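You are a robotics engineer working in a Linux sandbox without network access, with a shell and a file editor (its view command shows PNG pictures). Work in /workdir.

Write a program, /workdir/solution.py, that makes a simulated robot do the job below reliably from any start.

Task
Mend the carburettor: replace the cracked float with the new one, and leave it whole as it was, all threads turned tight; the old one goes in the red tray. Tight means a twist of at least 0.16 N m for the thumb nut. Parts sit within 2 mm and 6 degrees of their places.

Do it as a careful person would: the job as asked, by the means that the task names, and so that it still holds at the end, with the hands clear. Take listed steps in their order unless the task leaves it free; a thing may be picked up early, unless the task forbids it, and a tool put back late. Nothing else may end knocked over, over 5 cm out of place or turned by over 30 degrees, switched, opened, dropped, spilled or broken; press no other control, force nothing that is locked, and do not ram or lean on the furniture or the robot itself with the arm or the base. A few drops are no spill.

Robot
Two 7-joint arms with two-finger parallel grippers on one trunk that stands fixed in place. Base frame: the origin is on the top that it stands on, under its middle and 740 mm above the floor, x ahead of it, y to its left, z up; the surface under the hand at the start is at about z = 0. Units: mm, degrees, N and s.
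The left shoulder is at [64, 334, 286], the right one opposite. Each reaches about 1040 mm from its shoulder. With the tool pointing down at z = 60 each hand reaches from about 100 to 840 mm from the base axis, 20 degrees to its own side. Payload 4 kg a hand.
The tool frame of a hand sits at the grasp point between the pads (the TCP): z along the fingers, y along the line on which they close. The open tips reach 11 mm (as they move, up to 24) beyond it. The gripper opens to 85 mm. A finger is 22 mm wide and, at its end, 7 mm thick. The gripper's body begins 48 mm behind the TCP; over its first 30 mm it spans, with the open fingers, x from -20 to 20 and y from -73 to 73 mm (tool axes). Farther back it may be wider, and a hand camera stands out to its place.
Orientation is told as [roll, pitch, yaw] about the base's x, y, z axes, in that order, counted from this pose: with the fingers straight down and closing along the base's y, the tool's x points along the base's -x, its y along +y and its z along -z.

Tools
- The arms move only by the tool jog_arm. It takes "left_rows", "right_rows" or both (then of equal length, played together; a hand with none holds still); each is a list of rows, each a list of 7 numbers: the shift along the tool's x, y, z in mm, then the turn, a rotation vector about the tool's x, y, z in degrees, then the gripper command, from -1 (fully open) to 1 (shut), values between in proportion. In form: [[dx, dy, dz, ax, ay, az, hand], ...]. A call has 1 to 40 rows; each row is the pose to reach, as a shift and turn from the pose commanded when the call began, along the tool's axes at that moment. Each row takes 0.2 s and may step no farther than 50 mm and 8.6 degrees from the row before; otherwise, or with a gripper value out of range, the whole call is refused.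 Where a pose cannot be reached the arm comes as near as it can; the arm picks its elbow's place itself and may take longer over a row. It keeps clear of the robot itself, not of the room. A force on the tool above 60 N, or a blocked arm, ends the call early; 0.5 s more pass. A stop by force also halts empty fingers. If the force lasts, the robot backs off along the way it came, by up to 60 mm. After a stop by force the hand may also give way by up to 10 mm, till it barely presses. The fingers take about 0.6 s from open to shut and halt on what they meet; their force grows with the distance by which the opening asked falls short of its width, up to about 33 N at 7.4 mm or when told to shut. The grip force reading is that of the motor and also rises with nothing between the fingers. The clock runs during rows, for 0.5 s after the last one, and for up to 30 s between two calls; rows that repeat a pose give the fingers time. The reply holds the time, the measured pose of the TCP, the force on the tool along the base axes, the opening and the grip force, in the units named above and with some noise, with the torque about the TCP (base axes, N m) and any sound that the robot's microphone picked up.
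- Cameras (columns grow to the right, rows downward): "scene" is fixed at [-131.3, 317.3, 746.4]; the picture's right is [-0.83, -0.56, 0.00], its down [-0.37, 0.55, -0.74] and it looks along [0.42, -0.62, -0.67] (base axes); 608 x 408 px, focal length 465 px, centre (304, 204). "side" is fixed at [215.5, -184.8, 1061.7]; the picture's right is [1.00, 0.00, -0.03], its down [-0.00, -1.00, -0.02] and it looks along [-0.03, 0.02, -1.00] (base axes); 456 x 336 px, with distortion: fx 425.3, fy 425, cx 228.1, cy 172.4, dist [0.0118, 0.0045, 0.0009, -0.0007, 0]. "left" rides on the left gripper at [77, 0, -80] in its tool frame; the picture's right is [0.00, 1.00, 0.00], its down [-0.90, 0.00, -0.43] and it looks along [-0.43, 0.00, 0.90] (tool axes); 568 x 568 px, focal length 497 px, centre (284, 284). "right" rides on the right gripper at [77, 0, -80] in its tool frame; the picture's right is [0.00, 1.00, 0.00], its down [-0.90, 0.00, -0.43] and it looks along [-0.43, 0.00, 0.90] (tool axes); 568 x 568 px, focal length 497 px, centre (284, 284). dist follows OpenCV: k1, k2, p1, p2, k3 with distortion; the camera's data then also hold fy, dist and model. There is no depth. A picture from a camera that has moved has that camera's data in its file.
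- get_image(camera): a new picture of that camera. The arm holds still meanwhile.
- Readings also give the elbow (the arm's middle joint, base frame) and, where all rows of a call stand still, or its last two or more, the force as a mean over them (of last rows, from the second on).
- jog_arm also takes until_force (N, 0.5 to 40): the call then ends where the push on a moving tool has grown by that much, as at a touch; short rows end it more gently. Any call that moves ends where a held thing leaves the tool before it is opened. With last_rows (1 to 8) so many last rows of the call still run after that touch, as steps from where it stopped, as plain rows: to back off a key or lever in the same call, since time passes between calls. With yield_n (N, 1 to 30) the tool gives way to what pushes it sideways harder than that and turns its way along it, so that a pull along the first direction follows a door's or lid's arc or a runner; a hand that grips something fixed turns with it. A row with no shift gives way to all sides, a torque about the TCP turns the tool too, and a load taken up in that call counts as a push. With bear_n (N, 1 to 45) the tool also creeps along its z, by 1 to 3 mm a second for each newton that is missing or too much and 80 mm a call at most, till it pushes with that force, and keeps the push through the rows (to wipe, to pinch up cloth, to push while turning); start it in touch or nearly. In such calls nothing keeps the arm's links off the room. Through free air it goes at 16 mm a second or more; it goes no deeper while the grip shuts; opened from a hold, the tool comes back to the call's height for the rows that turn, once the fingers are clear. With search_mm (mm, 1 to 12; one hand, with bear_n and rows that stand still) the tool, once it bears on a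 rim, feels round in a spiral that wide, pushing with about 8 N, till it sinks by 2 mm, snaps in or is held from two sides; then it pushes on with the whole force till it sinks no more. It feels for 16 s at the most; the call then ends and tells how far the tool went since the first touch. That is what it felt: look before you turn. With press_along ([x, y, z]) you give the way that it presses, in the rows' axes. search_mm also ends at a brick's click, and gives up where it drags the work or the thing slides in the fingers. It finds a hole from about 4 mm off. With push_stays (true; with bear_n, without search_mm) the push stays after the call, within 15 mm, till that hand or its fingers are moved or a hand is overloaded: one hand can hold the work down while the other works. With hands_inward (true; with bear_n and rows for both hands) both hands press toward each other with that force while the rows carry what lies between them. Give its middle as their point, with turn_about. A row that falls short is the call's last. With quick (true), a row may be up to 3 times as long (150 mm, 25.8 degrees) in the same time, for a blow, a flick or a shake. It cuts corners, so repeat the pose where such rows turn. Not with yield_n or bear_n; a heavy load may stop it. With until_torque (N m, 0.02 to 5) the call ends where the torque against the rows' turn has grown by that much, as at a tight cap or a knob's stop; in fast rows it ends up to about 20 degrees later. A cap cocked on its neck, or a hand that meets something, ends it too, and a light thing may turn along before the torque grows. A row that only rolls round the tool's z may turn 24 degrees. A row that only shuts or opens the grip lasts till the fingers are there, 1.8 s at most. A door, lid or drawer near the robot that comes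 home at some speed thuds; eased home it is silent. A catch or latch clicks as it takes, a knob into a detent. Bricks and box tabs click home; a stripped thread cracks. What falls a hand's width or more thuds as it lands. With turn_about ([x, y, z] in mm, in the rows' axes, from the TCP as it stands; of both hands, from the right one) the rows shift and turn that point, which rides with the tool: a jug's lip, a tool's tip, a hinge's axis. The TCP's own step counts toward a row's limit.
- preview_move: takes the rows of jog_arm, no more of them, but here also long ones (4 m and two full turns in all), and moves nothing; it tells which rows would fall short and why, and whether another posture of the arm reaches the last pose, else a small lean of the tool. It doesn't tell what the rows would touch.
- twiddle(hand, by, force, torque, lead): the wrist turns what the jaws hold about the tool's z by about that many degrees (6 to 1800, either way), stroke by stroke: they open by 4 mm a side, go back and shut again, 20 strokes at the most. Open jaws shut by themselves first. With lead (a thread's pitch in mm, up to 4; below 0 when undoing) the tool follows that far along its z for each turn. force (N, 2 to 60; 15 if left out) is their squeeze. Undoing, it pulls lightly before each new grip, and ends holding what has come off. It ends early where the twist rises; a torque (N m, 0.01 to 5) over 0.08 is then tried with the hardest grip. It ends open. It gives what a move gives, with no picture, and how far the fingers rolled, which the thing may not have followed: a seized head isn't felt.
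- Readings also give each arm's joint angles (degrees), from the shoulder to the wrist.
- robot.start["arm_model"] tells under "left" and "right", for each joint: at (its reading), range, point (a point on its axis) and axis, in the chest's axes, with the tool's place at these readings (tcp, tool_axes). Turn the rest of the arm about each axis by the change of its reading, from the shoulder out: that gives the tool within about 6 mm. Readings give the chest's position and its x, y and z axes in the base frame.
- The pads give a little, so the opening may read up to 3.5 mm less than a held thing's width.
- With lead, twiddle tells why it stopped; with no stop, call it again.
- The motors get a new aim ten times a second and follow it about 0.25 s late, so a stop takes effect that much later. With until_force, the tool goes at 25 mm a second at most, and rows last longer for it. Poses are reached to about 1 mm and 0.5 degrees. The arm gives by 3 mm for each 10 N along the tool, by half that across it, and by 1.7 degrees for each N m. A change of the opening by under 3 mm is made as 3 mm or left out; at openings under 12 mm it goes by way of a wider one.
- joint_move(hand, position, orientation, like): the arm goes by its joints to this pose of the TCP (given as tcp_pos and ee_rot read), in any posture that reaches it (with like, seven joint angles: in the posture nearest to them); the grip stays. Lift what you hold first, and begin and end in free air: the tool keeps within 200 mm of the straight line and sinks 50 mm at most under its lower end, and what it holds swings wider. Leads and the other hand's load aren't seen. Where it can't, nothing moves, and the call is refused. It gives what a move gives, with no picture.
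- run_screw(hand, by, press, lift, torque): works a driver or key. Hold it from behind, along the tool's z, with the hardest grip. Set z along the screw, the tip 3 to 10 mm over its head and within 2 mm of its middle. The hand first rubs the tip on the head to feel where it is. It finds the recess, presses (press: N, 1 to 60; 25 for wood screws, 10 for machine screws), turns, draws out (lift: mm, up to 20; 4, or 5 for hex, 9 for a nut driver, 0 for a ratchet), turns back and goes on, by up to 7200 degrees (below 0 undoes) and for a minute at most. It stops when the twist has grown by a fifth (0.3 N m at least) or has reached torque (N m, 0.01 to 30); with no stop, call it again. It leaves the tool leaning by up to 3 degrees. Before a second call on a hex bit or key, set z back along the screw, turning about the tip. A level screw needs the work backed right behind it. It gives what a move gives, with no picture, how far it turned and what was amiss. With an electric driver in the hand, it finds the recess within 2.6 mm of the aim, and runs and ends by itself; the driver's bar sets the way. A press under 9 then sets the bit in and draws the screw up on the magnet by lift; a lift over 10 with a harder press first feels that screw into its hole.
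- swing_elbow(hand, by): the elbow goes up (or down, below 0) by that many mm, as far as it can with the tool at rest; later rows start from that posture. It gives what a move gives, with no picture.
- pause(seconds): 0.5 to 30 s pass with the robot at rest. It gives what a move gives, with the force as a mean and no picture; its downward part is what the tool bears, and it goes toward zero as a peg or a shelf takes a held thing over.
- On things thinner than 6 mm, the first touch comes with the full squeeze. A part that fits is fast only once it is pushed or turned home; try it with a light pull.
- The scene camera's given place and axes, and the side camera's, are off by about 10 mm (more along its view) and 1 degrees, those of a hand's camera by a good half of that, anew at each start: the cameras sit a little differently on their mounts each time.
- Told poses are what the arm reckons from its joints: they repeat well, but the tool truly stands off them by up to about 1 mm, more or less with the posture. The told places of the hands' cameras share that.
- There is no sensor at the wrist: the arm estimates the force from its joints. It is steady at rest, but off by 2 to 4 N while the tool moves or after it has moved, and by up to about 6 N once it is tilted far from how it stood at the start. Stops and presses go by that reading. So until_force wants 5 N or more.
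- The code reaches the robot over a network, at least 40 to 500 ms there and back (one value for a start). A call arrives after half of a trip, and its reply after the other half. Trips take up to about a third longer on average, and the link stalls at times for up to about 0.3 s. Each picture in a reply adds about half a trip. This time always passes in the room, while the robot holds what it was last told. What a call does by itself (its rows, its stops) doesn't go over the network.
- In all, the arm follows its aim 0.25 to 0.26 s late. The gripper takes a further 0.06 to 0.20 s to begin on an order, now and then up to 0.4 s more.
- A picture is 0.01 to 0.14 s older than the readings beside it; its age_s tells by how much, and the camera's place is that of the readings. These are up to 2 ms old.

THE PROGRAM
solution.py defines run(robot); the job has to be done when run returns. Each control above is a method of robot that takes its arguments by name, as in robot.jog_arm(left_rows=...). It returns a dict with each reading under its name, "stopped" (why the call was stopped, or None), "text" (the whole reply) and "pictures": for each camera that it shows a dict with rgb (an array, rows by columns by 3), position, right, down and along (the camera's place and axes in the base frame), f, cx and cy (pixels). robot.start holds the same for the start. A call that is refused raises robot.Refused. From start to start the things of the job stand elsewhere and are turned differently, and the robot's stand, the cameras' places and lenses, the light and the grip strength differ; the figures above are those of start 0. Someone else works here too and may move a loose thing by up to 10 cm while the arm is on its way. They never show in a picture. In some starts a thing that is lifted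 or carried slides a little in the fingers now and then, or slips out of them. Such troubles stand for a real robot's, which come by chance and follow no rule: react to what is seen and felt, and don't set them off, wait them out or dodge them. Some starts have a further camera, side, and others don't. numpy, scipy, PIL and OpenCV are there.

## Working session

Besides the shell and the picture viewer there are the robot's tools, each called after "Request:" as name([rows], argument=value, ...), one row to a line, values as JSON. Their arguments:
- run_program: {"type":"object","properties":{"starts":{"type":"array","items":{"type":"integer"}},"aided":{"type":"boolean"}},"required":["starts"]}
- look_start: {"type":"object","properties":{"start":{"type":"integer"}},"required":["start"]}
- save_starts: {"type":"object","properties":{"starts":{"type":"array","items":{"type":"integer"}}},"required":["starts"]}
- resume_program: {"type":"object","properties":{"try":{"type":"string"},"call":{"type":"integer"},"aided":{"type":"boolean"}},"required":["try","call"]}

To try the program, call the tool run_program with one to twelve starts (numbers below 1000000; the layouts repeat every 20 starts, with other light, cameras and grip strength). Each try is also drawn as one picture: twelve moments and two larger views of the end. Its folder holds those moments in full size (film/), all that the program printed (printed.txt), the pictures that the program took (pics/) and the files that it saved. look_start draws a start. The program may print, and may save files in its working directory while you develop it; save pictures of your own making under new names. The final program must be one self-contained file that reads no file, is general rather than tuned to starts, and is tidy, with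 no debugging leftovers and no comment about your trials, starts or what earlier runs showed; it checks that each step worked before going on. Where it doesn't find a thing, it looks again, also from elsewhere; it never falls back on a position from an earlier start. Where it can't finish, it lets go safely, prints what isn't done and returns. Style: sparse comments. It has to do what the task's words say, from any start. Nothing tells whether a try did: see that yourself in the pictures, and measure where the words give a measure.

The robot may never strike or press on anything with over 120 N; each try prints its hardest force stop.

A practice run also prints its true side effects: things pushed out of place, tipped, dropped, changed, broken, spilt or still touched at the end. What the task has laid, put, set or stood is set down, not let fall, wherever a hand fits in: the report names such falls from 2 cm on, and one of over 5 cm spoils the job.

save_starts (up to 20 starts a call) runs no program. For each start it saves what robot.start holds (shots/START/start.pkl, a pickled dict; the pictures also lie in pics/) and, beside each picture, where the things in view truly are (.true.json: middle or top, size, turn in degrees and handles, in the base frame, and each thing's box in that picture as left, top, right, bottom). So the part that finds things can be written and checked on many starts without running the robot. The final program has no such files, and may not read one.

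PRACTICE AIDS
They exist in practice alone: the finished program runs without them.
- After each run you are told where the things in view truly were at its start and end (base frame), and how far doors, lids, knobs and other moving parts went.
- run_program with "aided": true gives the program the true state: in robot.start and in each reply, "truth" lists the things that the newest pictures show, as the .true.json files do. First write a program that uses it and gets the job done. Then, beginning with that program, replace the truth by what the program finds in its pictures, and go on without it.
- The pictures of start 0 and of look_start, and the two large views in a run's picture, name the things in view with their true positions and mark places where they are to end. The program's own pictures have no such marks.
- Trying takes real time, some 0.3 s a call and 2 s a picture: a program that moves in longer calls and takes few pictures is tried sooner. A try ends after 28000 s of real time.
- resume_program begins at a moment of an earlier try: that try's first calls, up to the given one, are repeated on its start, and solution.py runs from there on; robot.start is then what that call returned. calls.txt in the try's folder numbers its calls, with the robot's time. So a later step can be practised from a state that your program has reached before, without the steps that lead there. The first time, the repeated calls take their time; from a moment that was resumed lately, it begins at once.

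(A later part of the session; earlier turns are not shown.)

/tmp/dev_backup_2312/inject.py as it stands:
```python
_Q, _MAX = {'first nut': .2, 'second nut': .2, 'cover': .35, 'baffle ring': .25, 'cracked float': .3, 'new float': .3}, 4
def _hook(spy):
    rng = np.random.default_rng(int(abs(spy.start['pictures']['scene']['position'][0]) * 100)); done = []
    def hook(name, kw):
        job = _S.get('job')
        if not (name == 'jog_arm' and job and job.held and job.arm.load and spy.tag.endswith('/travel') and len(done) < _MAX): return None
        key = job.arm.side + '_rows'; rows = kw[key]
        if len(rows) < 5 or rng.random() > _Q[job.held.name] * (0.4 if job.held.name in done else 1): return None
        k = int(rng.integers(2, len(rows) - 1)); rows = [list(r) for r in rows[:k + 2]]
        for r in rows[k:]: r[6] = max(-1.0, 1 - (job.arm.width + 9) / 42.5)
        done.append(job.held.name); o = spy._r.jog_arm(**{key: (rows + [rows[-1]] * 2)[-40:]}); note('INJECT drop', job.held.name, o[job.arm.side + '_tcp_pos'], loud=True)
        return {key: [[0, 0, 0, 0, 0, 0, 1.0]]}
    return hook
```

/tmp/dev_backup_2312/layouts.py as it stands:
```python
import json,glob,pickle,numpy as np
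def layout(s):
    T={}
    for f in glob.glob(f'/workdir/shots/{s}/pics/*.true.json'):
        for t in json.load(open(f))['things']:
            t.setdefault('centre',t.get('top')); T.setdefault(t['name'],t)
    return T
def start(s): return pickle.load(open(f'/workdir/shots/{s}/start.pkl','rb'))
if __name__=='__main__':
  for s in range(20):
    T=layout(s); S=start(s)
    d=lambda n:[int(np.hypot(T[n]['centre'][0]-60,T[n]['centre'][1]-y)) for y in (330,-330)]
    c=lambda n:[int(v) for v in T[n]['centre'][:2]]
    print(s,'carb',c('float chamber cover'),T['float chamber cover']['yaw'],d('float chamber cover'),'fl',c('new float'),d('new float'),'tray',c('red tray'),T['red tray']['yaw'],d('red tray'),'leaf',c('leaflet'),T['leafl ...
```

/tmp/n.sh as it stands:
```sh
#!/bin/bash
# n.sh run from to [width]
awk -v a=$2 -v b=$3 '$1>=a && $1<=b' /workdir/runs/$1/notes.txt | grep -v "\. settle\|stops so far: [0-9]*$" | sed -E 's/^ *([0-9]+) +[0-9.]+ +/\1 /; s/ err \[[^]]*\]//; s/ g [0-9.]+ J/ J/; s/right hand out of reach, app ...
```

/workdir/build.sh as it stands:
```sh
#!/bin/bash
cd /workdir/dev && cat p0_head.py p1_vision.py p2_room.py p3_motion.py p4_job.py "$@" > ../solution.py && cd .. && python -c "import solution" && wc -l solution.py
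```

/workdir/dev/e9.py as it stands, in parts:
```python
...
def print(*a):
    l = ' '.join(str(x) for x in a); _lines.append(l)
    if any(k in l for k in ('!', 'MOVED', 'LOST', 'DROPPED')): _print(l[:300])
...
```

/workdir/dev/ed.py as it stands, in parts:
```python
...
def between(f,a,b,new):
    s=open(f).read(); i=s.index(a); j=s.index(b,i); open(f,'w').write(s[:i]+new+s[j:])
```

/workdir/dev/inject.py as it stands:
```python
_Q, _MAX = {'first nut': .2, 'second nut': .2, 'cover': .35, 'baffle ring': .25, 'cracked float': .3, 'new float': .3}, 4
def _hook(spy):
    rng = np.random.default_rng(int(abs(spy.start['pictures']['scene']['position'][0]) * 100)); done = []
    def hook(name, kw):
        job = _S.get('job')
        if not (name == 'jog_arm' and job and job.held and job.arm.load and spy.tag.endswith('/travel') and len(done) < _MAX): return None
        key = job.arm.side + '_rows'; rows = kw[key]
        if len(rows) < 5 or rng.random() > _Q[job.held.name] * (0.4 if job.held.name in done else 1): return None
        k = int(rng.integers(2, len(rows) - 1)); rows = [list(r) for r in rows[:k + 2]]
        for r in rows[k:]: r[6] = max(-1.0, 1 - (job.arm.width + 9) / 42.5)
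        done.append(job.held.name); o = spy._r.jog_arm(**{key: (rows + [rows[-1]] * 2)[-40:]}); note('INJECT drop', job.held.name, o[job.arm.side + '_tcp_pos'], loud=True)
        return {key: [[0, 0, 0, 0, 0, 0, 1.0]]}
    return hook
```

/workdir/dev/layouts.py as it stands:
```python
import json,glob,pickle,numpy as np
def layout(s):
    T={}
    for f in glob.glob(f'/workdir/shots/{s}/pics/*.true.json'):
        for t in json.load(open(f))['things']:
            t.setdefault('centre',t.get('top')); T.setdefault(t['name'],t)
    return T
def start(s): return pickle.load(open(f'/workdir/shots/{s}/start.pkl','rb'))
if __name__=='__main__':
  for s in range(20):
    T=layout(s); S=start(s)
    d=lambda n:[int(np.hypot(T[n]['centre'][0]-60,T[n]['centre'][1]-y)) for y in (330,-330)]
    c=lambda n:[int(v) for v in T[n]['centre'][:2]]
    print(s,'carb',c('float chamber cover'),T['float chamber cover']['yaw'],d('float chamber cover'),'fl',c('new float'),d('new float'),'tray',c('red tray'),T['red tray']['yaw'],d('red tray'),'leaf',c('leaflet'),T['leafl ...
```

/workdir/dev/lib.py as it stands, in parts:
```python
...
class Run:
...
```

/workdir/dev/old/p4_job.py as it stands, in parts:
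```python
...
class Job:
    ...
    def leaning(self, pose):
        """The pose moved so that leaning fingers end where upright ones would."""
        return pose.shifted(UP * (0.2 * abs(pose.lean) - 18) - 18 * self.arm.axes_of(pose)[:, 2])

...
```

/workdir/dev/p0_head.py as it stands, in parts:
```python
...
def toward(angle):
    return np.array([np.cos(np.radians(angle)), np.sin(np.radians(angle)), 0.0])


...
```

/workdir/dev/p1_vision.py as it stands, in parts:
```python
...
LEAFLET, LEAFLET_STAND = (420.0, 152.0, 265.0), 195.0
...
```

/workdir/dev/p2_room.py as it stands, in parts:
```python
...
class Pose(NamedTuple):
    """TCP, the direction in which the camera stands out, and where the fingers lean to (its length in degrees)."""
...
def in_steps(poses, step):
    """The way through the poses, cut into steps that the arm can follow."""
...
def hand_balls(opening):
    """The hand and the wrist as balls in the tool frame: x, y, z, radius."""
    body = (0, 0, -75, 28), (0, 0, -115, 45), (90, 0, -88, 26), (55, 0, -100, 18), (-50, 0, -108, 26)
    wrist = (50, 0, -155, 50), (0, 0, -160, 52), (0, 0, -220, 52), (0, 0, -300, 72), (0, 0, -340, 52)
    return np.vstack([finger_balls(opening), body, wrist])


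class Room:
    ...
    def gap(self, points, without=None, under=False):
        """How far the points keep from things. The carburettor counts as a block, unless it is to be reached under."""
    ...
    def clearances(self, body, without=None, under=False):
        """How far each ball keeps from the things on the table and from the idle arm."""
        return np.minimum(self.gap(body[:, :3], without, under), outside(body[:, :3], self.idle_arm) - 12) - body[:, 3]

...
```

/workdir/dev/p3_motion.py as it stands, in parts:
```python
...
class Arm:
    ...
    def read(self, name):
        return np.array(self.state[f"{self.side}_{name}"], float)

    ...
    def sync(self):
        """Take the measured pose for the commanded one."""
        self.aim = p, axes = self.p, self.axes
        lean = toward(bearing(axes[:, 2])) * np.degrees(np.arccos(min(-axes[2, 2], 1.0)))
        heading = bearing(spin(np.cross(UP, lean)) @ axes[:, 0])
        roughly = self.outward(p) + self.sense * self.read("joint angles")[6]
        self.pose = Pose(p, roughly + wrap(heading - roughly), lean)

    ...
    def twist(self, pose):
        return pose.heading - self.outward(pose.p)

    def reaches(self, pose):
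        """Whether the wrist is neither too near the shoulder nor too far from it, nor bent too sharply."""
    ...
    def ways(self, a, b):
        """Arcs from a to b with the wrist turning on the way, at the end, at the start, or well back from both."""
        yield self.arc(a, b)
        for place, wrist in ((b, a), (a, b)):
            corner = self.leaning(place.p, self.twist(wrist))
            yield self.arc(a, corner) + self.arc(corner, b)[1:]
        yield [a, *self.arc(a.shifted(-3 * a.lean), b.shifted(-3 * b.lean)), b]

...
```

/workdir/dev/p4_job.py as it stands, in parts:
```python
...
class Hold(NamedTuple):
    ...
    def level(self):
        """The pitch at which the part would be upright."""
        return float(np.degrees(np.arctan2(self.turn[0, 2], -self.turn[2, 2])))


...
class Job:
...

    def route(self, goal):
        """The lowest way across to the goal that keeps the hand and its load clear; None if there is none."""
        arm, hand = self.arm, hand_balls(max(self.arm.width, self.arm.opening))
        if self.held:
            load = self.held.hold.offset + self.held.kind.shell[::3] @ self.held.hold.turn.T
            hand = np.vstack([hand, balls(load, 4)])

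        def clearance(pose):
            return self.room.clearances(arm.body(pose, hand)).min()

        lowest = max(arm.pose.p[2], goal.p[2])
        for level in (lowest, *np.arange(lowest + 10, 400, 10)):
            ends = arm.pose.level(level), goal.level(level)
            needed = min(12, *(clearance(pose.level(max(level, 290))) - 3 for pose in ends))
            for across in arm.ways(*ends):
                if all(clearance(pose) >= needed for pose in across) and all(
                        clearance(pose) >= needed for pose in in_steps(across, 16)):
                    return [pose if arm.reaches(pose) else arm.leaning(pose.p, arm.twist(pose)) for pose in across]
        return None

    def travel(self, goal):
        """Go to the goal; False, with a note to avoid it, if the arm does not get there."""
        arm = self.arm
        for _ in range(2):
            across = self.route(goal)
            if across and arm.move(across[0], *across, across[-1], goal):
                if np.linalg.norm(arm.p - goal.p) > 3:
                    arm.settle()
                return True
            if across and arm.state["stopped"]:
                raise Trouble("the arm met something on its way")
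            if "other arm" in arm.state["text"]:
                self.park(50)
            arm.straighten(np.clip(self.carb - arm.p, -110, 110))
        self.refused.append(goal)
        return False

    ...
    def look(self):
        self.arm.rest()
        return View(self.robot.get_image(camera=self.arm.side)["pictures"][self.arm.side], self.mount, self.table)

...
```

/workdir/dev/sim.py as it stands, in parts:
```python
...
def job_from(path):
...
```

```bash
cd /workdir; /tmp/n.sh 049_start162 195 222 220; cat > /tmp/a162.py <<'EOF'
exec(open('/workdir/dev/sim.py').read())
R=Run('runs/049_start162'); L={e['n']:e for e in R.D['log']}
for n in (211,212,213,214,215):
    e=L[n]; o=e['out']; side=R.cal['side']
    print(n,e['call'],e['tag'],len(e['kw'].get(side+'_rows',[])),o.get(side+'_tcp_pos'),o.get(side+'_ee_rot'),o.get(side+'_joint angles'),o.get(side+'_elbow'),o.get('stopped'))
    print('   ',[l for l in o['text'].split('\n') if not l.startswith(('left_','right_','chest'))])
print(R.cal['leaflet'],R.cal['carb'],R.cal['side'])
T=layout(162%20)
for k,v in T.items(): print(k,v)
EOF
python /tmp/a162.py
```

```text
196 . feel 159.7 7 -> True at [321.4 -137.8 159.2] tw 105 w 22.4 F [0.6 0.2 -2.7] J [4 19 -40 120 16 46 88]
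197 . feel 162.0 18 -> True at [321. -137.9 161.5] tw 105 w 22.4 F [0.9 0.1 -2.7] J [4 19 -40 120 16 47 88]
197 < take second nut -> True 
197 > lay_aside second nut
197 INJECT drop second nut [274.6, -6.3, 182.5]
198 x travel P[260. 15. 71.5] h60 l0 p0 Slipped('the part has left the fingers')
198 x lay_aside second nut Slipped('the part has left the fingers')
199 > find second nut
200 . travel P[335.9 83.9 308.7] h56 l0 p0 -> True at [334.7 84.5 309.1] tw 0 w 32.0 F [0.4 -0.2 -0.8] J [43 28 -22 71 10 82 -8]
203 . travel P[266.9 11.1 126.4] h59 l0 p0 -> True at [266.6 11.4 126.5] tw 0 w 32.0 F [0. 0.8 0. ] J [43 28 -21 110 14 44 -14]
205 . recognise [257.1 -4.7 0. ] F[256.4 -7.7 0. ] t180 s0.95
205 < find second nut -> None top [256.4 -7.7 0. ] tilt 180 line None 
205 > take second nut
205 > find second nut
206 . travel P[266.3 8. 126.4] h59 l0 p0 -> True at [266.4 8.2 126.6] tw 0 w 32.0 F [0.4 2.2 -1.1] J [43 27 -21 111 14 44 -14]
208 . recognise [256.4 -7.7 -0. ] F[256.3 -7.5 0. ] t180 s0.97
208 < find second nut -> None top [256.3 -7.5 0. ] tilt 180 line None 
209 . travel P[253. 6.2 71.6] h-76 l52 p52 -> True at [253.7 6.8 71.2] tw -136 w 32.0 F [0. 1.9 1.7] J [88 63 23 75 7 90 -148]
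211 . feel 26.6 10 -> True at [252.9 6.4 26.3] tw -136 w 32.0 F [0.3 2.6 2.2] J [88 68 22 74 5 86 -149]
212 . shut kind -> True at [252.9 6.4 26.2] tw -136 w 22.8 F [0.4 2.7 2. ] J [88 68 22 74 5 86 -149]
212 < take second nut -> True 
212 > lay_aside second nut
213 ! jog_arm stopped in row 22 (right hand): the force on the tool passed its limit at 67 N (the readings are from after the stop); the commanded pose is now the measured one
213 x travel P[454.1 -288. 69.4] h94 l42 p-42 Trouble('the arm met something on its way')
213 x lay_aside second nut Trouble('the arm met something on its way')
213 x bring second nut f Trouble('the arm met something on its way')
213 > withdraw 
213 > lay_aside second nut
214 . travel P[454.1 -288. 69.4] h94 l42 p-42 -> True at [454.1 -288.6 67.2] tw 88 w 22.8 F [0.8 2. 0.9] J [27 47 -9 105 48 64 24]
216 . feel 18.4 6 -> False at [453.9 -287.8 25.2] tw 88 w 22.8 F [1.6 0.3 1.1] J [28 52 -7 105 50 60 20]
218 . set_down second nut P[454.1 -288. 24.4] h94 l42 p-42 0.0 -> True 
218 < lay_aside second nut -> True 
219 < withdraw -> None 
211 jog_arm /bring/take 12 [252.9, 6.4, 26.3] [-0.2, 52.1, 103.7] [88.1, 67.6, 22.5, 73.9, 5.3, 86.1, -149.0] [79.0, 60.0, 444.0] None
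    ['t: 418.3', "right joints allow a turn about the tool's z of: [50.0, -360.0]"]
212 jog_arm /bring/take 1 [252.9, 6.4, 26.2] [-0.2, 52.1, 103.7] [88.1, 67.6, 22.5, 73.9, 5.3, 86.1, -149.0] [79.0, 60.0, 444.0] None
    ['t: 419.3', "right joints allow a turn about the tool's z of: [50.0, -360.0]"]
213 jog_arm /bring/lay_aside/travel 37 [309.6, -36.7, 69.2] [-0.5, 3.5, 153.0] [51.6, 30.9, -0.8, 117.9, 7.5, 30.3, -85.7] [197.8, -164.1, 646.9] stopped in row 22 (right hand): the force on the tool passed its limit at 67 N (the readings are from after the stop); the commanded pose is now the measured one
    ['t: 425.0', "right joints allow a turn about the tool's z of: [160.0, -320.0]", 'stops so far: 1, the hardest at 67 N', 'stopped in row 22 (right hand): the force on the tool passed its limit at 67 N (the readings are from after the stop); the commanded pose is now the measured one']
214 jog_arm /withdraw/lay_aside/travel 39 [454.1, -288.6, 67.2] [-0.4, -42.0, -85.7] [27.2, 47.3, -8.6, 104.9, 47.5, 63.9, 24.3] [336.9, -194.1, 571.8] None
    ['t: 434.3', "right joints allow a turn about the tool's z of: [300.0, -170.0]", 'stops so far: 1, the hardest at 67 N']
215 jog_arm /withdraw/lay_aside/set_down 13 [453.9, -288.0, 25.2] [-0.4, -41.9, -85.3] [28.2, 52.4, -7.4, 105.1, 49.8, 59.7, 20.4] [356.0, -177.8, 543.0] stopped in row 13 (right hand): the force on the tool changed by as much as was asked; the commanded pose now lies on the row's line, as far along as the tool got
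    ['t: 437.5', "right joints allow a turn about the tool's z of: [300.0, -170.0]", 'stops so far: 1, the hardest at 67 N', "stopped in row 13 (right hand): the force on the tool changed by as much as was asked; the commanded pose now lies on the row's line, as far along as the tool got"]
(array([ 495.32, -210.63,    0.  ]), 186.33333333333334, 0.9087407407407408) (array([ 321.54, -100.12,    0.  ]), 90.07095030890832, 0.7222222222222223) right
new float {'name': 'new float', 'centre': [321.0, 87.0, 9.0], 'size': [44.0, 44.0, 18.0], 'yaw': -22.0, 'tilt': 0, 'foot_top_z': [0.0, 18.0], 'box': [239, 241, 255, 258]}
float chamber cover {'name': 'float chamber cover', 'centre': [320.0, -100.0, 104.0], 'size': [92.0, 56.0, 40.0], 'yaw': -90.0, 'tilt': 0, 'foot_top_z': [84.0, 124.0], 'box': [207, 171, 228, 199]}
thumb nut {'name': 'thumb nut', 'centre': [320.0, -62.0, 127.0], 'size': [23.0, 23.0, 14.0], 'yaw': -90.0, 'tilt': 0, 'foot_top_z': [120.0, 134.0], 'box': [220, 188, 228, 197]}
red tray {'name': 'red tray', 'top': [298.0, -289.0, 4.0], 'size': [132.0, 102.0], 'yaw': -124.0, 'centre': [298.0, -289.0, 4.0]}
leaflet {'name': 'leaflet', 'centre': [590.0, -203.0, 133.0], 'size': [420.0, 193.0, 265.0], 'yaw': -84.0, 'tilt': 0, 'foot_top_z': [0.0, 265.0], 'box': [30, 114, 183, 258]}
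```

```bash
cd /workdir; cat > /tmp/b162.py <<'EOF'
exec(open('/workdir/dev/sim.py').read())
J=job_from('runs/049_start162'); arm=J.arm
a=Pose(np.array([252.9,6.4,26.2]),-76.,toward(-76)*52); b=Pose(np.array([454.1,-288,69.4]),94.,toward(94)*-42)
hand=hand_balls(23)
for lv in (69,150,290,350):
    for p in (a,b):
        body=arm.body(p.level(lv),hand); c=J.room.clearances(body); k=c.argmin(); print(lv,k,len(c),c.min().round(1),body[k], J.room.gap(body[:,:3])[k]-body[k,3])
arm.pose=a; arm.state={**arm.state,'right_width':23}; arm.opening=0
r=J.route(b)
for q in r: print(q.p,round(q.heading),round(q.pitch),J.room.clearances(arm.body(q,hand)).min().round(1))
print(J.room.fixtures)
EOF
python /tmp/b162.py
```

```text
69 29 35 29.2 [188.08 266.37 278.32  52.  ] 35.97563147334213
69 25 35 26.5 [ 444.27 -147.47  150.73   50.  ] 26.548318511429983
150 34 35 31.1 [126.9  -43.34 515.7   58.  ] 31.096897366800846
150 25 35 53.7 [ 444.27 -147.47  231.73   50.  ] 53.73091763105322
290 29 35 -44.7 [188.08 266.37 499.32  52.  ] 117.32490161072383
290 34 35 127.7 [ 249.82 -205.59  515.7    58.  ] 127.70000000000005
350 29 35 -34.7 [188.08 266.37 559.32  52.  ] 177.32490161072383
350 34 35 127.7 [ 249.82 -205.59  515.7    58.  ] 127.70000000000005
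[252.9   6.4  69.4] -76 52 29.1
[252.9   6.4  69.4] -76 0 3.4
[275.47  -6.86  69.4 ] -64 0 -6.6
[297.12 -21.63  69.4 ] -52 0 1.4
[317.76 -37.85  69.4 ] -40 0 -14.7
[337.3  -55.45  69.4 ] -27 0 -30.6
[355.63 -74.36  69.4 ] -15 0 -34.1
[372.67 -94.49  69.4 ] -3 0 -15.7
[ 388.34 -115.76   69.4 ] 9 0 -6.1
[ 402.56 -138.07   69.4 ] 21 0 5.4
[ 415.26 -161.32   69.4 ] 33 0 18.0
[ 426.39 -185.42   69.4 ] 45 0 30.4
[ 435.88 -210.24   69.4 ] 58 0 44.9
[ 443.69 -235.69   69.4 ] 70 0 36.1
[ 449.77 -261.65   69.4 ] 82 0 35.1
[ 454.1 -288.    69.4] 94 0 43.9
[ 454.1 -288.    69.4] 94 -42 26.5
[(0, 0, 65, 250), (0, 0, 45, 1200), (np.float64(60.0), np.float64(329.9), 55, 330), (np.float64(60.0), np.float64(-330.1), 55, 330), (np.float64(321.54169753565156), np.float64(-100.12164446092305), 72, 8), (np.float64(321.54169753565156), np.float64(-100.12164446092305), 55, 86), (np.float64(321.54169753565156), np.float64(-100.12164446092305), 8, 114), (np.float64(321.49464152083897), np.float64(-62.12167359604645), 5, 131), (np.float64(321.58875355046416), np.float64(-138.12161532579967), 5, 131)]
```

```bash
cd /workdir; cat > /tmp/c162.py <<'EOF'
exec(open('/workdir/dev/sim.py').read())
import collections
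paths=[p for p in sorted(glob.glob('runs/0[34]*')) if os.path.exists(p+'/log.pkl')]
print(len(paths), collections.Counter(p[5:8] for p in paths))
tot=0; rel=[]
for p in paths:
    try: J=job_from(p)
    except Exception as e: continue
    R=Run(p); arm=J.arm; side=arm.side; n=0; bad=[]
    for e in R.D['log']:
        if e['call']=='jog_arm' and e['tag'].endswith('travel') and side+'_rows' in e['kw'] and 'survey' not in e['tag']:
            arm.state=e['out']; arm.sync(); hand=hand_balls(arm.width)
            body=arm.body(arm.pose.level(max(arm.pose.p[2],290)),hand); c=J.room.clearances(body); tot+=1
            c0=J.room.clearances(arm.body(arm.pose.level(max(arm.pose.p[2],170)),hand)).min()
            if c.min()<15: bad.append((e['n'],int(c.min()),int(c.argmin()),int(c0),int(arm.pose.p[2]),int(arm.pose.pitch)))
    if bad: print(p,bad[:8],len(bad))
    rel+=bad
print(tot,len(rel),sum(b[1]<3 for b in rel))
EOF
timeout 550 python /tmp/c162.py | cut -c1-260
```

```text
86 Counter({'039': 12, '030': 10, '036': 10, '043': 10, '038': 8, '049': 8, '035': 5, '045': 4, '046': 4, '047': 4, '048': 4, '042': 2, '031': 1, '032': 1, '033': 1, '034': 1, '037': 1})
runs/030_start102 [(122, -17, 29, 33, 110, 45)] 1
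runs/030_start103 [(271, 13, 32, 12, 72, 0)] 1
runs/030_start106 [(266, -4, 25, 6, 70, 0)] 1
runs/032_start72 [(18, -50, 28, -30, 139, 50)] 1
runs/036_start113 [(237, 1, 28, 1, 309, 0), (256, 13, 28, 13, 309, 0), (564, -45, 29, 39, 103, -55), (582, -45, 29, 39, 102, -54), (603, -46, 29, 40, 103, -54), (625, -45, 29, 40, 103, -54), (650, -46, 29, 41, 101, -54), (668, -46, 29, 40, 102, -54)] 16
runs/036_start116 [(314, 12, 28, 24, 68, -37)] 1
runs/036_start117 [(527, -17, 29, 23, 69, -40)] 1
runs/037_start113 [(27, -45, 29, 39, 100, -55)] 1
runs/038_start141 [(337, -3, 29, 38, 71, -55)] 1
runs/038_start142 [(311, -4, 29, 53, 81, -55)] 1
runs/038_start144 [(301, -44, 28, -41, 84, 39)] 1
runs/038_start151 [(571, -68, 28, -53, 82, 0)] 1
runs/043_start160 [(238, -55, 29, 42, 77, -54)] 1
runs/043_start164 [(245, -33, 29, 2, 74, -54)] 1
runs/043_start166 [(289, -5, 25, 4, 70, 0)] 1
runs/043_start179 [(413, 12, 25, 12, 311, 0), (419, 11, 25, 11, 310, 0)] 2
runs/043_start194 [(356, 8, 28, 27, 116, 45)] 1
runs/045_start3 [(180, 0, 5, 0, 118, 51), (181, 0, 5, 0, 181, 51), (183, -4, 5, -4, 331, 52), (191, 0, 0, 0, 110, -36), (192, 0, 0, 0, 116, -36), (194, -6, 10, -6, 328, -42), (203, -3, 5, -3, 120, 51), (204, -3, 5, -3, 180, 51)] 83
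runs/045_start4 [(202, 10, 25, 10, 327, 30), (269, 9, 22, 9, 302, 45)] 2
runs/045_start5 [(152, -67, 28, -53, 72, 45), (157, -67, 28, -53, 159, 45), (159, -66, 28, -65, 230, 44), (267, -4, 28, 4, 125, -41), (284, -5, 28, 2, 125, -41), (307, -4, 28, 4, 125, -41), (432, -1, 28, -1, 310, 0), (508, 13, 28, 13, 310, 0)] 8
runs/045_start6 [(123, 3, 32, 3, 74, -30), (157, 12, 25, 12, 300, 44), (242, -114, 29, 5, 97, 50), (298, 8, 25, 8, 303, 45), (344, 9, 28, 9, 150, 15), (435, 12, 25, 12, 300, 44), (436, 13, 25, 13, 301, 44), (437, 12, 25, 12, 301, 44)] 29
runs/046_start3 [(345, -3, 29, 22, 110, 51), (466, 10, 32, 10, 160, 30), (495, -71, 29, 13, 94, 49), (579, 3, 33, 3, 160, 45)] 4
runs/046_start4 [(261, -18, 28, -2, 159, 45), (268, -2, 28, 2, 107, 39), (458, 1, 28, -5, 130, 35), (546, -25, 28, 0, 98, 49), (547, -29, 28, -5, 100, 49), (548, -28, 28, -4, 100, 49), (610, -41, 28, -13, 126, 49), (625, -22, 28, -18, 98, -39)] 8
runs/046_start5 [(201, 14, 28, 14, 117, -29), (333, 9, 32, 9, 98, 45)] 2
runs/046_start6 [(147, 12, 25, 12, 301, 44), (286, -6, 25, 2, 133, 0), (287, -6, 25, 3, 70, 0), (296, 7, 28, 2, 101, -14), (328, -97, 29, -13, 102, 45), (355, 6, 33, 6, 99, -30), (384, 3, 28, 3, 81, 15)] 7
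runs/047_start3 [(116, 13, 29, 24, 112, 35), (150, -71, 29, 29, 92, 51), (193, -30, 29, 6, 109, 51), (291, -32, 29, 7, 109, 52)] 4
runs/047_start4 [(167, 8, 29, 13, 160, 44), (182, -26, 29, 6, 102, -39), (187, -77, 29, -30, 95, 49), (201, -25, 29, 7, 103, -40), (205, -44, 28, -25, 106, -41), (220, -27, 29, 6, 103, -39), (224, -20, 28, 25, 107, -41), (239, -26, 29, 6, 102, -39)] 18
runs/047_start6 [(123, -78, 29, 6, 110, 45), (131, -75, 29, 7, 111, 44), (159, 0, 5, 0, 117, 51), (160, 1, 5, 1, 205, 51), (162, -1, 5, -1, 327, 51), (171, 2, 15, 2, 121, 50), (172, 2, 15, 2, 126, 50), (174, 0, 15, 0, 212, 49)] 35
runs/049_start161 [(260, -5, 29, 39, 74, -54)] 1
runs/049_start162 [(209, -46, 29, 31, 71, 52)] 1
runs/049_start167 [(361, -64, 28, -8, 78, -55)] 1
runs/049_start175 [(488, -32, 29, 2, 101, -54)] 1
runs/049_start177 [(224, -18, 28, 3, 83, 0), (431, 8, 25, 8, 302, 44)] 2
5165 239 180
```

```bash
cd /workdir; mkdir -p dev/old/v49; cp dev/p?_*.py dev/old/v49/; python - <<'EOF'
exec(open('/workdir/dev/ed.py').read())
import inspect
print(inspect.getsource(sub) if False else open('/workdir/dev/ed.py').read())
EOF
```

```text
H,V,R,M,J=(f'/workdir/dev/{n}.py' for n in ('p0_head','p1_vision','p2_room','p3_motion','p4_job'))
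def sub(f,a,b):
    s=open(f).read(); assert s.count(a)==1,(f,a,s.count(a)); open(f,'w').write(s.replace(a,b))
def between(f,a,b,new):
    s=open(f).read(); i=s.index(a); j=s.index(b,i); open(f,'w').write(s[:i]+new+s[j:])
```

```bash
cd /workdir; python - <<'EOF'
exec(open('/workdir/dev/ed.py').read())
between(J,'''        def clearance(pose):
            return self.room.clearances(arm.body(pose, hand)).min()''','''        return None

    def travel(''','''        def margins(pose):
            """Of all that is low enough to meet things on the table, and of the rest, which can only meet the robot."""
            body = arm.body(pose, hand)
            gaps, low = self.room.clearances(body), body[:, 2] - body[:, 3] < LEAFLET[2] + 12
            return np.array([gaps[low].min(initial=15), gaps[~low].min(initial=15)])

        lowest = max(arm.pose.p[2], goal.p[2])
        for level in (lowest, *np.arange(lowest + 10, 400, 10)):
            ends = arm.pose.level(level), goal.level(level)
            needed = 12, min(margins(pose)[1] for pose in ends) - 3
            for across in arm.ways(*ends):
                if all(min(margins(pose) - needed) >= 0 for pose in itertools.chain(across, in_steps(across, 16))):
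                    return [pose if arm.reaches(pose) else arm.leaning(pose.p, arm.twist(pose)) for pose in across]
''')
EOF
cat > /tmp/d162.py <<'EOF'
import time
exec(open('/workdir/dev/sim.py').read())
src=open('/workdir/dev/old/v49/p4_job.py').read(); i=src.index('    def route('); j=src.index('    def travel(')
import textwrap; ns={}; exec(textwrap.dedent(src[i:j]),globals(),ns); old_route=ns['route']
def low_clear(J,r,hand):
    m=99
    for q in in_steps(r,16):
        b=J.arm.body(q,hand); low=b[:,2]-b[:,3]<277
        if low.any(): m=min(m,(J.room.gap(b[low,:3])-b[low,3]).min())
    return m
tot=0; t_old=t_new=0
for p in sys.argv[1:]:
    J=job_from(p); R=Run(p); arm=J.arm; side=arm.side; prev=None; out=[]
    for e in R.D['log']:
        if e['call']=='get_image' or side+'_tcp_pos' not in e['out']: continue
        if prev is not None and e['call']=='jog_arm' and e['tag'].endswith('travel') and side+'_rows' in e['kw'] and 'survey' not in e['tag']:
            arm.state=e['out']; arm.sync(); goal=arm.pose; arm.state=prev; arm.sync(); arm.opening=arm.width; hand=hand_balls(arm.width)
            t=time.time(); a=old_route(J,goal); t_old+=time.time()-t; t=time.time(); b=J.route(goal); t_new+=time.time()-t; tot+=1
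            la,lb=(None if r is None else int(r[0].p[2]) for r in (a,b))
            if la!=lb: out.append((e['n'],la,a and int(low_clear(J,a,hand)),'->',lb,b and int(low_clear(J,b,hand))))
        prev=e['out']
    print(p,out)
print(tot,t_old,t_new)
EOF
timeout 570 python /tmp/d162.py runs/049_start162 runs/049_start161 runs/049_start167 runs/049_start175 runs/049_start177 runs/048_* runs/043_start16[046] runs/043_start179 | cut -c1-600
```

```text
runs/049_start162 [(213, 69, -12, '->', 179, 17)]
runs/049_start161 []
runs/049_start167 [(361, 78, 8, '->', 218, 76)]
runs/049_start175 []
runs/049_start177 []
runs/048_start224 []
runs/048_start225 []
runs/048_start227 []
runs/048_start228 []
runs/043_start160 [(238, 77, 18, '->', 107, 23)]
runs/043_start164 [(245, 74, -1, '->', 94, 18)]
runs/043_start166 [(289, 160, 0, '->', 180, 19), (302, 160, 0, '->', 180, 19)]
runs/043_start179 []
592 7.979005336761475 10.971098184585571
```

```bash
cd /workdir; timeout 570 python /tmp/d162.py runs/047_start[346] runs/046_start[346] runs/036_start113 runs/038_start151 runs/038_start144| cut -c1-700; ./build.sh spy.py inject.py
```

```text
runs/047_start3 []
runs/047_start4 [(167, 160, 7, '->', 180, 18), (182, 134, 10, '->', 144, 12), (187, 102, 16, '->', 202, 67), (201, 134, 10, '->', 164, 13), (205, 106, 32, '->', 126, 32), (220, 135, 11, '->', 165, 14), (239, 135, 11, '->', 165, 14), (258, 284, 99, '->', 174, 13), (273, 133, 5, '->', 173, 12), (293, 284, 99, '->', 164, 12), (298, 114, 16, '->', 204, 74), (316, 108, 30, '->', 128, 30)]
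runs/047_start6 [(123, 134, 9, '->', 254, 93), (131, 111, 3, '->', 121, 13), (159, 117, 0, '->', 307, 99), (160, 205, 1, '->', 305, 99), (171, 121, 0, '->', 301, 99), (172, 126, 2, '->', 306, 99), (182, 112, 2, '->', 302, 99), (193, 107, 2, '->', 297, 12), (194, 106, 2, '->', 296, 12), (204, 108, 1, '->', 308, 99), (205, 117, 1, '->', 307, 99), (215, 106, 2, '->', 306, 99), (216, 112, 3, '->', 302, 99), (226, 107, 10, '->', 297, 13), (227, 106, 1, '->', 306, 99), (228, 111, 1, '->', 301, 99), (238, 106, 3, '->', 306, 99), (239, 109, 4, '->', 299, 13), (249, 104, 0, '->', 304, 99), (250, 110, 0, '->', 300, 99), (260, 94, 3, '->', 304, 99), (261, 99, 3, '->', 299, 12), (284, 102, -1, '->', 182
runs/046_start3 [(466, 170, 9, '->', 180, 18), (579, 160, 4, '->', 180, 18)]
runs/046_start4 [(261, 159, -1, '->', 179, 18), (546, 98, -10, '->', 168, 12), (547, 100, 0, '->', 170, 17), (548, 100, 0, '->', 170, 17), (610, 128, 19, '->', 168, 34)]
runs/046_start6 [(296, 101, -4, '->', 231, 17), (328, 128, 12, '->', 228, 67), (384, 167, 6, '->', 177, 16), (394, 92, 0, '->', 182, 21)]
runs/036_start113 []
runs/038_start151 [(575, 82, 1, '->', 132, 12)]
runs/038_start144 [(309, 84, 8, '->', 94, 18)]
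1039 12.302244901657104 25.59470534324646
1758 solution.py
```

Request:
run_program(starts=[162,164,166,167,173,178])

```text
start 162: the program ran to its end; ended at 1070 s after 623 calls; force stops 0; side effects: none; picture: runs/050_start162/film.png
truly, at the start (base frame, mm): new float middle [321.0, 87.0, 9.0], turned -22.0 degrees; float chamber cover middle [320.0, -100.0, 104.0], turned -90.0 degrees; thumb nut middle [320.0, -62.0, 127.0], turned -90.0 degrees; thumb nut middle [320.0, -138.0, 127.0], turned -90.0 degrees; red tray top [298.0, -289.0, 4.0], turned -124.0 degrees; leaflet middle [590.0, -203.0, 133.0], turned -84.0 degrees; red tray middle [298.0, -289.0, 14.0], turned -124.0 degrees
truly, at the end (base frame, mm): new float middle [320.0, -99.0, 93.0], turned 10.0 degrees; float chamber cover middle [319.0, -100.0, 104.0], turned -90.0 degrees; thumb nut middle [320.0, -62.0, 127.0], turned 22.0 degrees; thumb nut middle [320.0, -138.0, 127.0], turned -54.0 degrees; cracked float middle [294.0, -286.0, 13.0], turned -34.0 degrees; red tray top [298.0, -289.0, 4.0], turned -124.0 degrees; red tray middle [298.0, -289.0, 14.0], turned -124.0 degrees; leaflet middle [590.0, -203.0, 133.0], turned -84.0 degrees
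193 380.8 INJECT drop second nut [273.9, -6.4, 182.4]
201 396.0 < find second nut -> None top [278.5 -19.5 14. ] tilt 0 line None
351 608.3 . in_hand cover -> None free [ 4.5 0.8 -3.4] pitch -0.9 s0.44 flat [ 1.4 1. -3.4] s0.42 off [-0.5 0. 3. ]
362 624.6 < find cover -> None top [185.3 -29.7 36. ] tilt 0 line 67.02332731814235
The float is replaced and both nuts are tight.
calls 622 t 1070.2 cpu 15

start 164: the program ran to its end; ended at 1205 s after 698 calls; force stops 0; side effects: none; picture: runs/050_start164/film.png
truly, at the start (base frame, mm): new float middle [469.0, -89.0, 9.0], turned 24.0 degrees; float chamber cover middle [550.0, 20.0, 104.0], turned 0.0 degrees; thumb nut middle [512.0, 20.0, 127.0], turned 0.0 degrees; thumb nut middle [588.0, 20.0, 127.0], turned 0.0 degrees; red tray top [725.0, -98.0, 4.0], turned 6.0 degrees; leaflet middle [494.0, 300.0, 133.0], turned -9.0 degrees
truly, at the end (base frame, mm): new float middle [551.0, 20.0, 93.0], turned -82.0 degrees; float chamber cover middle [550.0, 21.0, 104.0], turned 0.0 degrees; thumb nut middle [512.0, 20.0, 127.0], turned 108.0 degrees; thumb nut middle [588.0, 20.0, 127.0], turned 140.0 degrees; cracked float middle [722.0, -100.0, 13.0], turned 72.0 degrees; red tray top [725.0, -98.0, 4.0], turned 6.0 degrees; leaflet middle [494.0, 300.0, 133.0], turned -9.0 degrees; red tray middle [725.0, -98.0, 14.0], turned 6.0 degrees
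232 441.8 INJECT drop cover [559.6, -150.0, 193.3]
240 457.0 < find cover -> None top [ 555.8 -147.4 36. ] tilt 0 line 47.71179660331859
298 542.2 INJECT drop cracked float [722.1, -98.5, 85.2]
307 563.1 < find cracked float -> None top [716.4 -91.8 22.1] tilt 0 line None
359 636.8 INJECT drop baffle ring [445.1, 12.9, 177.9]
367 653.3 < find baffle ring -> None top [449.8 -49.6 9. ] tilt 0 line None
377 674.7 INJECT drop baffle ring [550.0, 20.5, 158.2]
397 715.5 < find baffle ring -> None top [549. 20. 111.] tilt 0 line None
460 800.3 < find first nut -> None top [381.6 109.3 14. ] tilt 0 line None
The float is replaced and both nuts are tight.
calls 694 t 1204.8 cpu 25

start 166: the program ran to its end; ended at 1043 s after 599 calls; force stops 0; side effects: none; picture: runs/050_start166/film.png
truly, at the start (base frame, mm): new float middle [172.0, 201.0, 9.0], turned 154.0 degrees; float chamber cover middle [262.0, -21.0, 104.0], turned -45.0 degrees; thumb nut middle [235.0, 6.0, 127.0], turned -45.0 degrees; thumb nut middle [288.0, -48.0, 127.0], turned -45.0 degrees; red tray top [311.0, -193.0, 4.0], turned -72.0 degrees; leaflet middle [505.0, 194.0, 133.0], turned -26.0 degrees; red tray middle [311.0, -193.0, 14.0], turned -72.0 degrees
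truly, at the end (base frame, mm): new float middle [262.0, -21.0, 93.0], turned -149.0 degrees; float chamber cover middle [262.0, -22.0, 104.0], turned 135.0 degrees; thumb nut middle [235.0, 6.0, 127.0], turned 126.0 degrees; thumb nut middle [288.0, -48.0, 127.0], turned 18.0 degrees; cracked float middle [313.0, -196.0, 13.0], turned -137.0 degrees; red tray top [311.0, -193.0, 4.0], turned -72.0 degrees; red tray middle [311.0, -193.0, 14.0], turned -72.0 degrees; leaflet middle [505.0, 194.0, 133.0], turned -26.0 degrees
208 411.6 INJECT drop cover [329.7, -35.8, 193.1]
216 429.0 < find cover -> None top [561.7 -41.9 36. ] tilt 0 line 135.32745896545384
309 566.6 INJECT drop baffle ring [320.1, 55.8, 158.1]
317 581.1 < find baffle ring -> None top [363.3 46.4 9. ] tilt 0 line None
The float is replaced and both nuts are tight.
calls 597 t 1043.2 cpu 16

start 167: the program ran to its end; ended at 1172 s after 630 calls; force stops 0; side effects: none; picture: runs/050_start167/film.png
truly, at the start (base frame, mm): new float middle [138.0, 60.0, 9.0], turned 72.0 degrees; float chamber cover middle [270.0, -50.0, 104.0], turned -90.0 degrees; thumb nut middle [270.0, -12.0, 127.0], turned -90.0 degrees; thumb nut middle [270.0, -88.0, 127.0], turned -90.0 degrees; red tray top [211.0, -281.0, 4.0], turned -112.0 degrees; leaflet middle [530.0, -60.0, 133.0], turned -84.0 degrees; red tray middle [211.0, -281.0, 14.0], turned -112.0 degrees
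truly, at the end (base frame, mm): new float middle [270.0, -49.0, 93.0], turned 84.0 degrees; float chamber cover middle [270.0, -50.0, 104.0], turned -90.0 degrees; thumb nut middle [270.0, -12.0, 127.0], turned 36.0 degrees; thumb nut middle [270.0, -88.0, 127.0], turned 33.0 degrees; cracked float middle [211.0, -282.0, 13.0], turned -27.0 degrees; red tray top [211.0, -281.0, 4.0], turned -112.0 degrees; leaflet middle [530.0, -60.0, 133.0], turned -84.0 degrees; red tray middle [211.0, -281.0, 14.0], turned -112.0 degrees
322 556.2 INJECT drop cover [285.9, -0.8, 187.2]
335 591.9 < find cover -> None top [307.1 93.8 28. ] tilt 90 line -27.585142774947077
338 611.9 < find baffle ring -> None top [270.4 -50.5 114. ] tilt 0 line None
346 638.7 < find cover -> None top [307.2 93.5 27.7] tilt 90 line -27.653145346599953
360 684.5 < find cover -> None top [160.2 128.8 36. ] tilt 0 line 92.64296566703682
363 689.7 < find cover -> None top [160.2 129. 36. ] tilt 0 line 92.74119495361737
603 1112.7 ! twiddle fingers rolled: 120.0 | strokes: 2
613 1142.8 ! twiddle fingers rolled: 120.0 | strokes: 3
The float is replaced and both nuts are tight.
calls 629 t 1172.4 cpu 70

start 173: the program ran to its end; ended at 1392 s after 705 calls; force stops 0; side effects: none; picture: runs/050_start173/film.png
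truly, at the start (base frame, mm): new float middle [601.0, 18.0, 9.0], turned 151.0 degrees; float chamber cover middle [450.0, 20.0, 104.0], turned 0.0 degrees; thumb nut middle [412.0, 20.0, 127.0], turned 0.0 degrees; thumb nut middle [488.0, 20.0, 127.0], turned 0.0 degrees; red tray top [738.0, -78.0, 4.0], turned 16.0 degrees; leaflet middle [395.0, 333.0, 133.0], turned -4.0 degrees
truly, at the end (base frame, mm): 
205 429.6 INJECT drop second nut [399.9, 21.9, 182.5]
213 447.4 < find second nut -> None top [306.2 -50.2 0. ] tilt 180 line None
216 450.8 < find second nut -> None top [305.9 -50.3 0. ] tilt 180 line None
276 563.1 INJECT drop cracked float [676.8, -45.6, 176.0]
286 592.9 < find cracked float -> None top [663.3 -15.8 18. ] tilt 0 line None
335 678.9 INJECT drop new float [587.7, 17.5, 180.0]
343 702.0 < find new float -> None top [599.5 16.7 18. ] tilt 0 line None
404 791.6 INJECT drop cover [450.0, 19.1, 187.5]
412 808.9 < find cover -> None top [448. 5.5 138.1] tilt 4 line 163.00640178990744
The float is replaced and both nuts are tight.
calls 701 t 1391.5 cpu 30

start 178: the program ran to its end; ended at 1153 s after 654 calls; force stops 0; side effects: none; picture: runs/050_start178/film.png
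truly, at the start (base frame, mm): new float middle [416.0, 7.0, 9.0], turned -109.0 degrees; float chamber cover middle [370.0, -150.0, 104.0], turned -90.0 degrees; thumb nut middle [370.0, -112.0, 127.0], turned -90.0 degrees; thumb nut middle [370.0, -188.0, 127.0], turned -90.0 degrees; red tray top [346.0, -368.0, 4.0], turned -101.0 degrees; leaflet middle [674.0, -108.0, 133.0], turned -71.0 degrees; red tray middle [346.0, -368.0, 14.0], turned -101.0 degrees
truly, at the end (base frame, mm): new float middle [370.0, -149.0, 93.0], turned -63.0 degrees; float chamber cover middle [371.0, -150.0, 104.0], turned -90.0 degrees; thumb nut middle [370.0, -112.0, 127.0], turned 51.0 degrees; thumb nut middle [370.0, -188.0, 127.0], turned 29.0 degrees; cracked float middle [345.0, -366.0, 13.0], turned 143.0 degrees; red tray top [346.0, -368.0, 4.0], turned -101.0 degrees; red tray middle [346.0, -368.0, 14.0], turned -101.0 degrees; leaflet middle [674.0, -108.0, 133.0], turned -71.0 degrees
296 531.4 INJECT drop baffle ring [368.9, -150.6, 178.5]
337 616.5 < find baffle ring -> None top [ 277.8 -287.3 9. ] tilt 0 line None
354 654.7 < find baffle ring -> None top [423.7 -28.6 9. ] tilt 0 line None
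392 701.5 INJECT drop cover [274.2, -30.1, 187.4]
400 714.1 < find cover -> None top [271.7 -28.8 36. ] tilt 0 line 53.974640301445504
403 720.6 < find baffle ring -> None top [ 369.4 -150.2 114. ] tilt 0 line None
The float is replaced and both nuts are tight.
calls 652 t 1153.0 cpu 26
```

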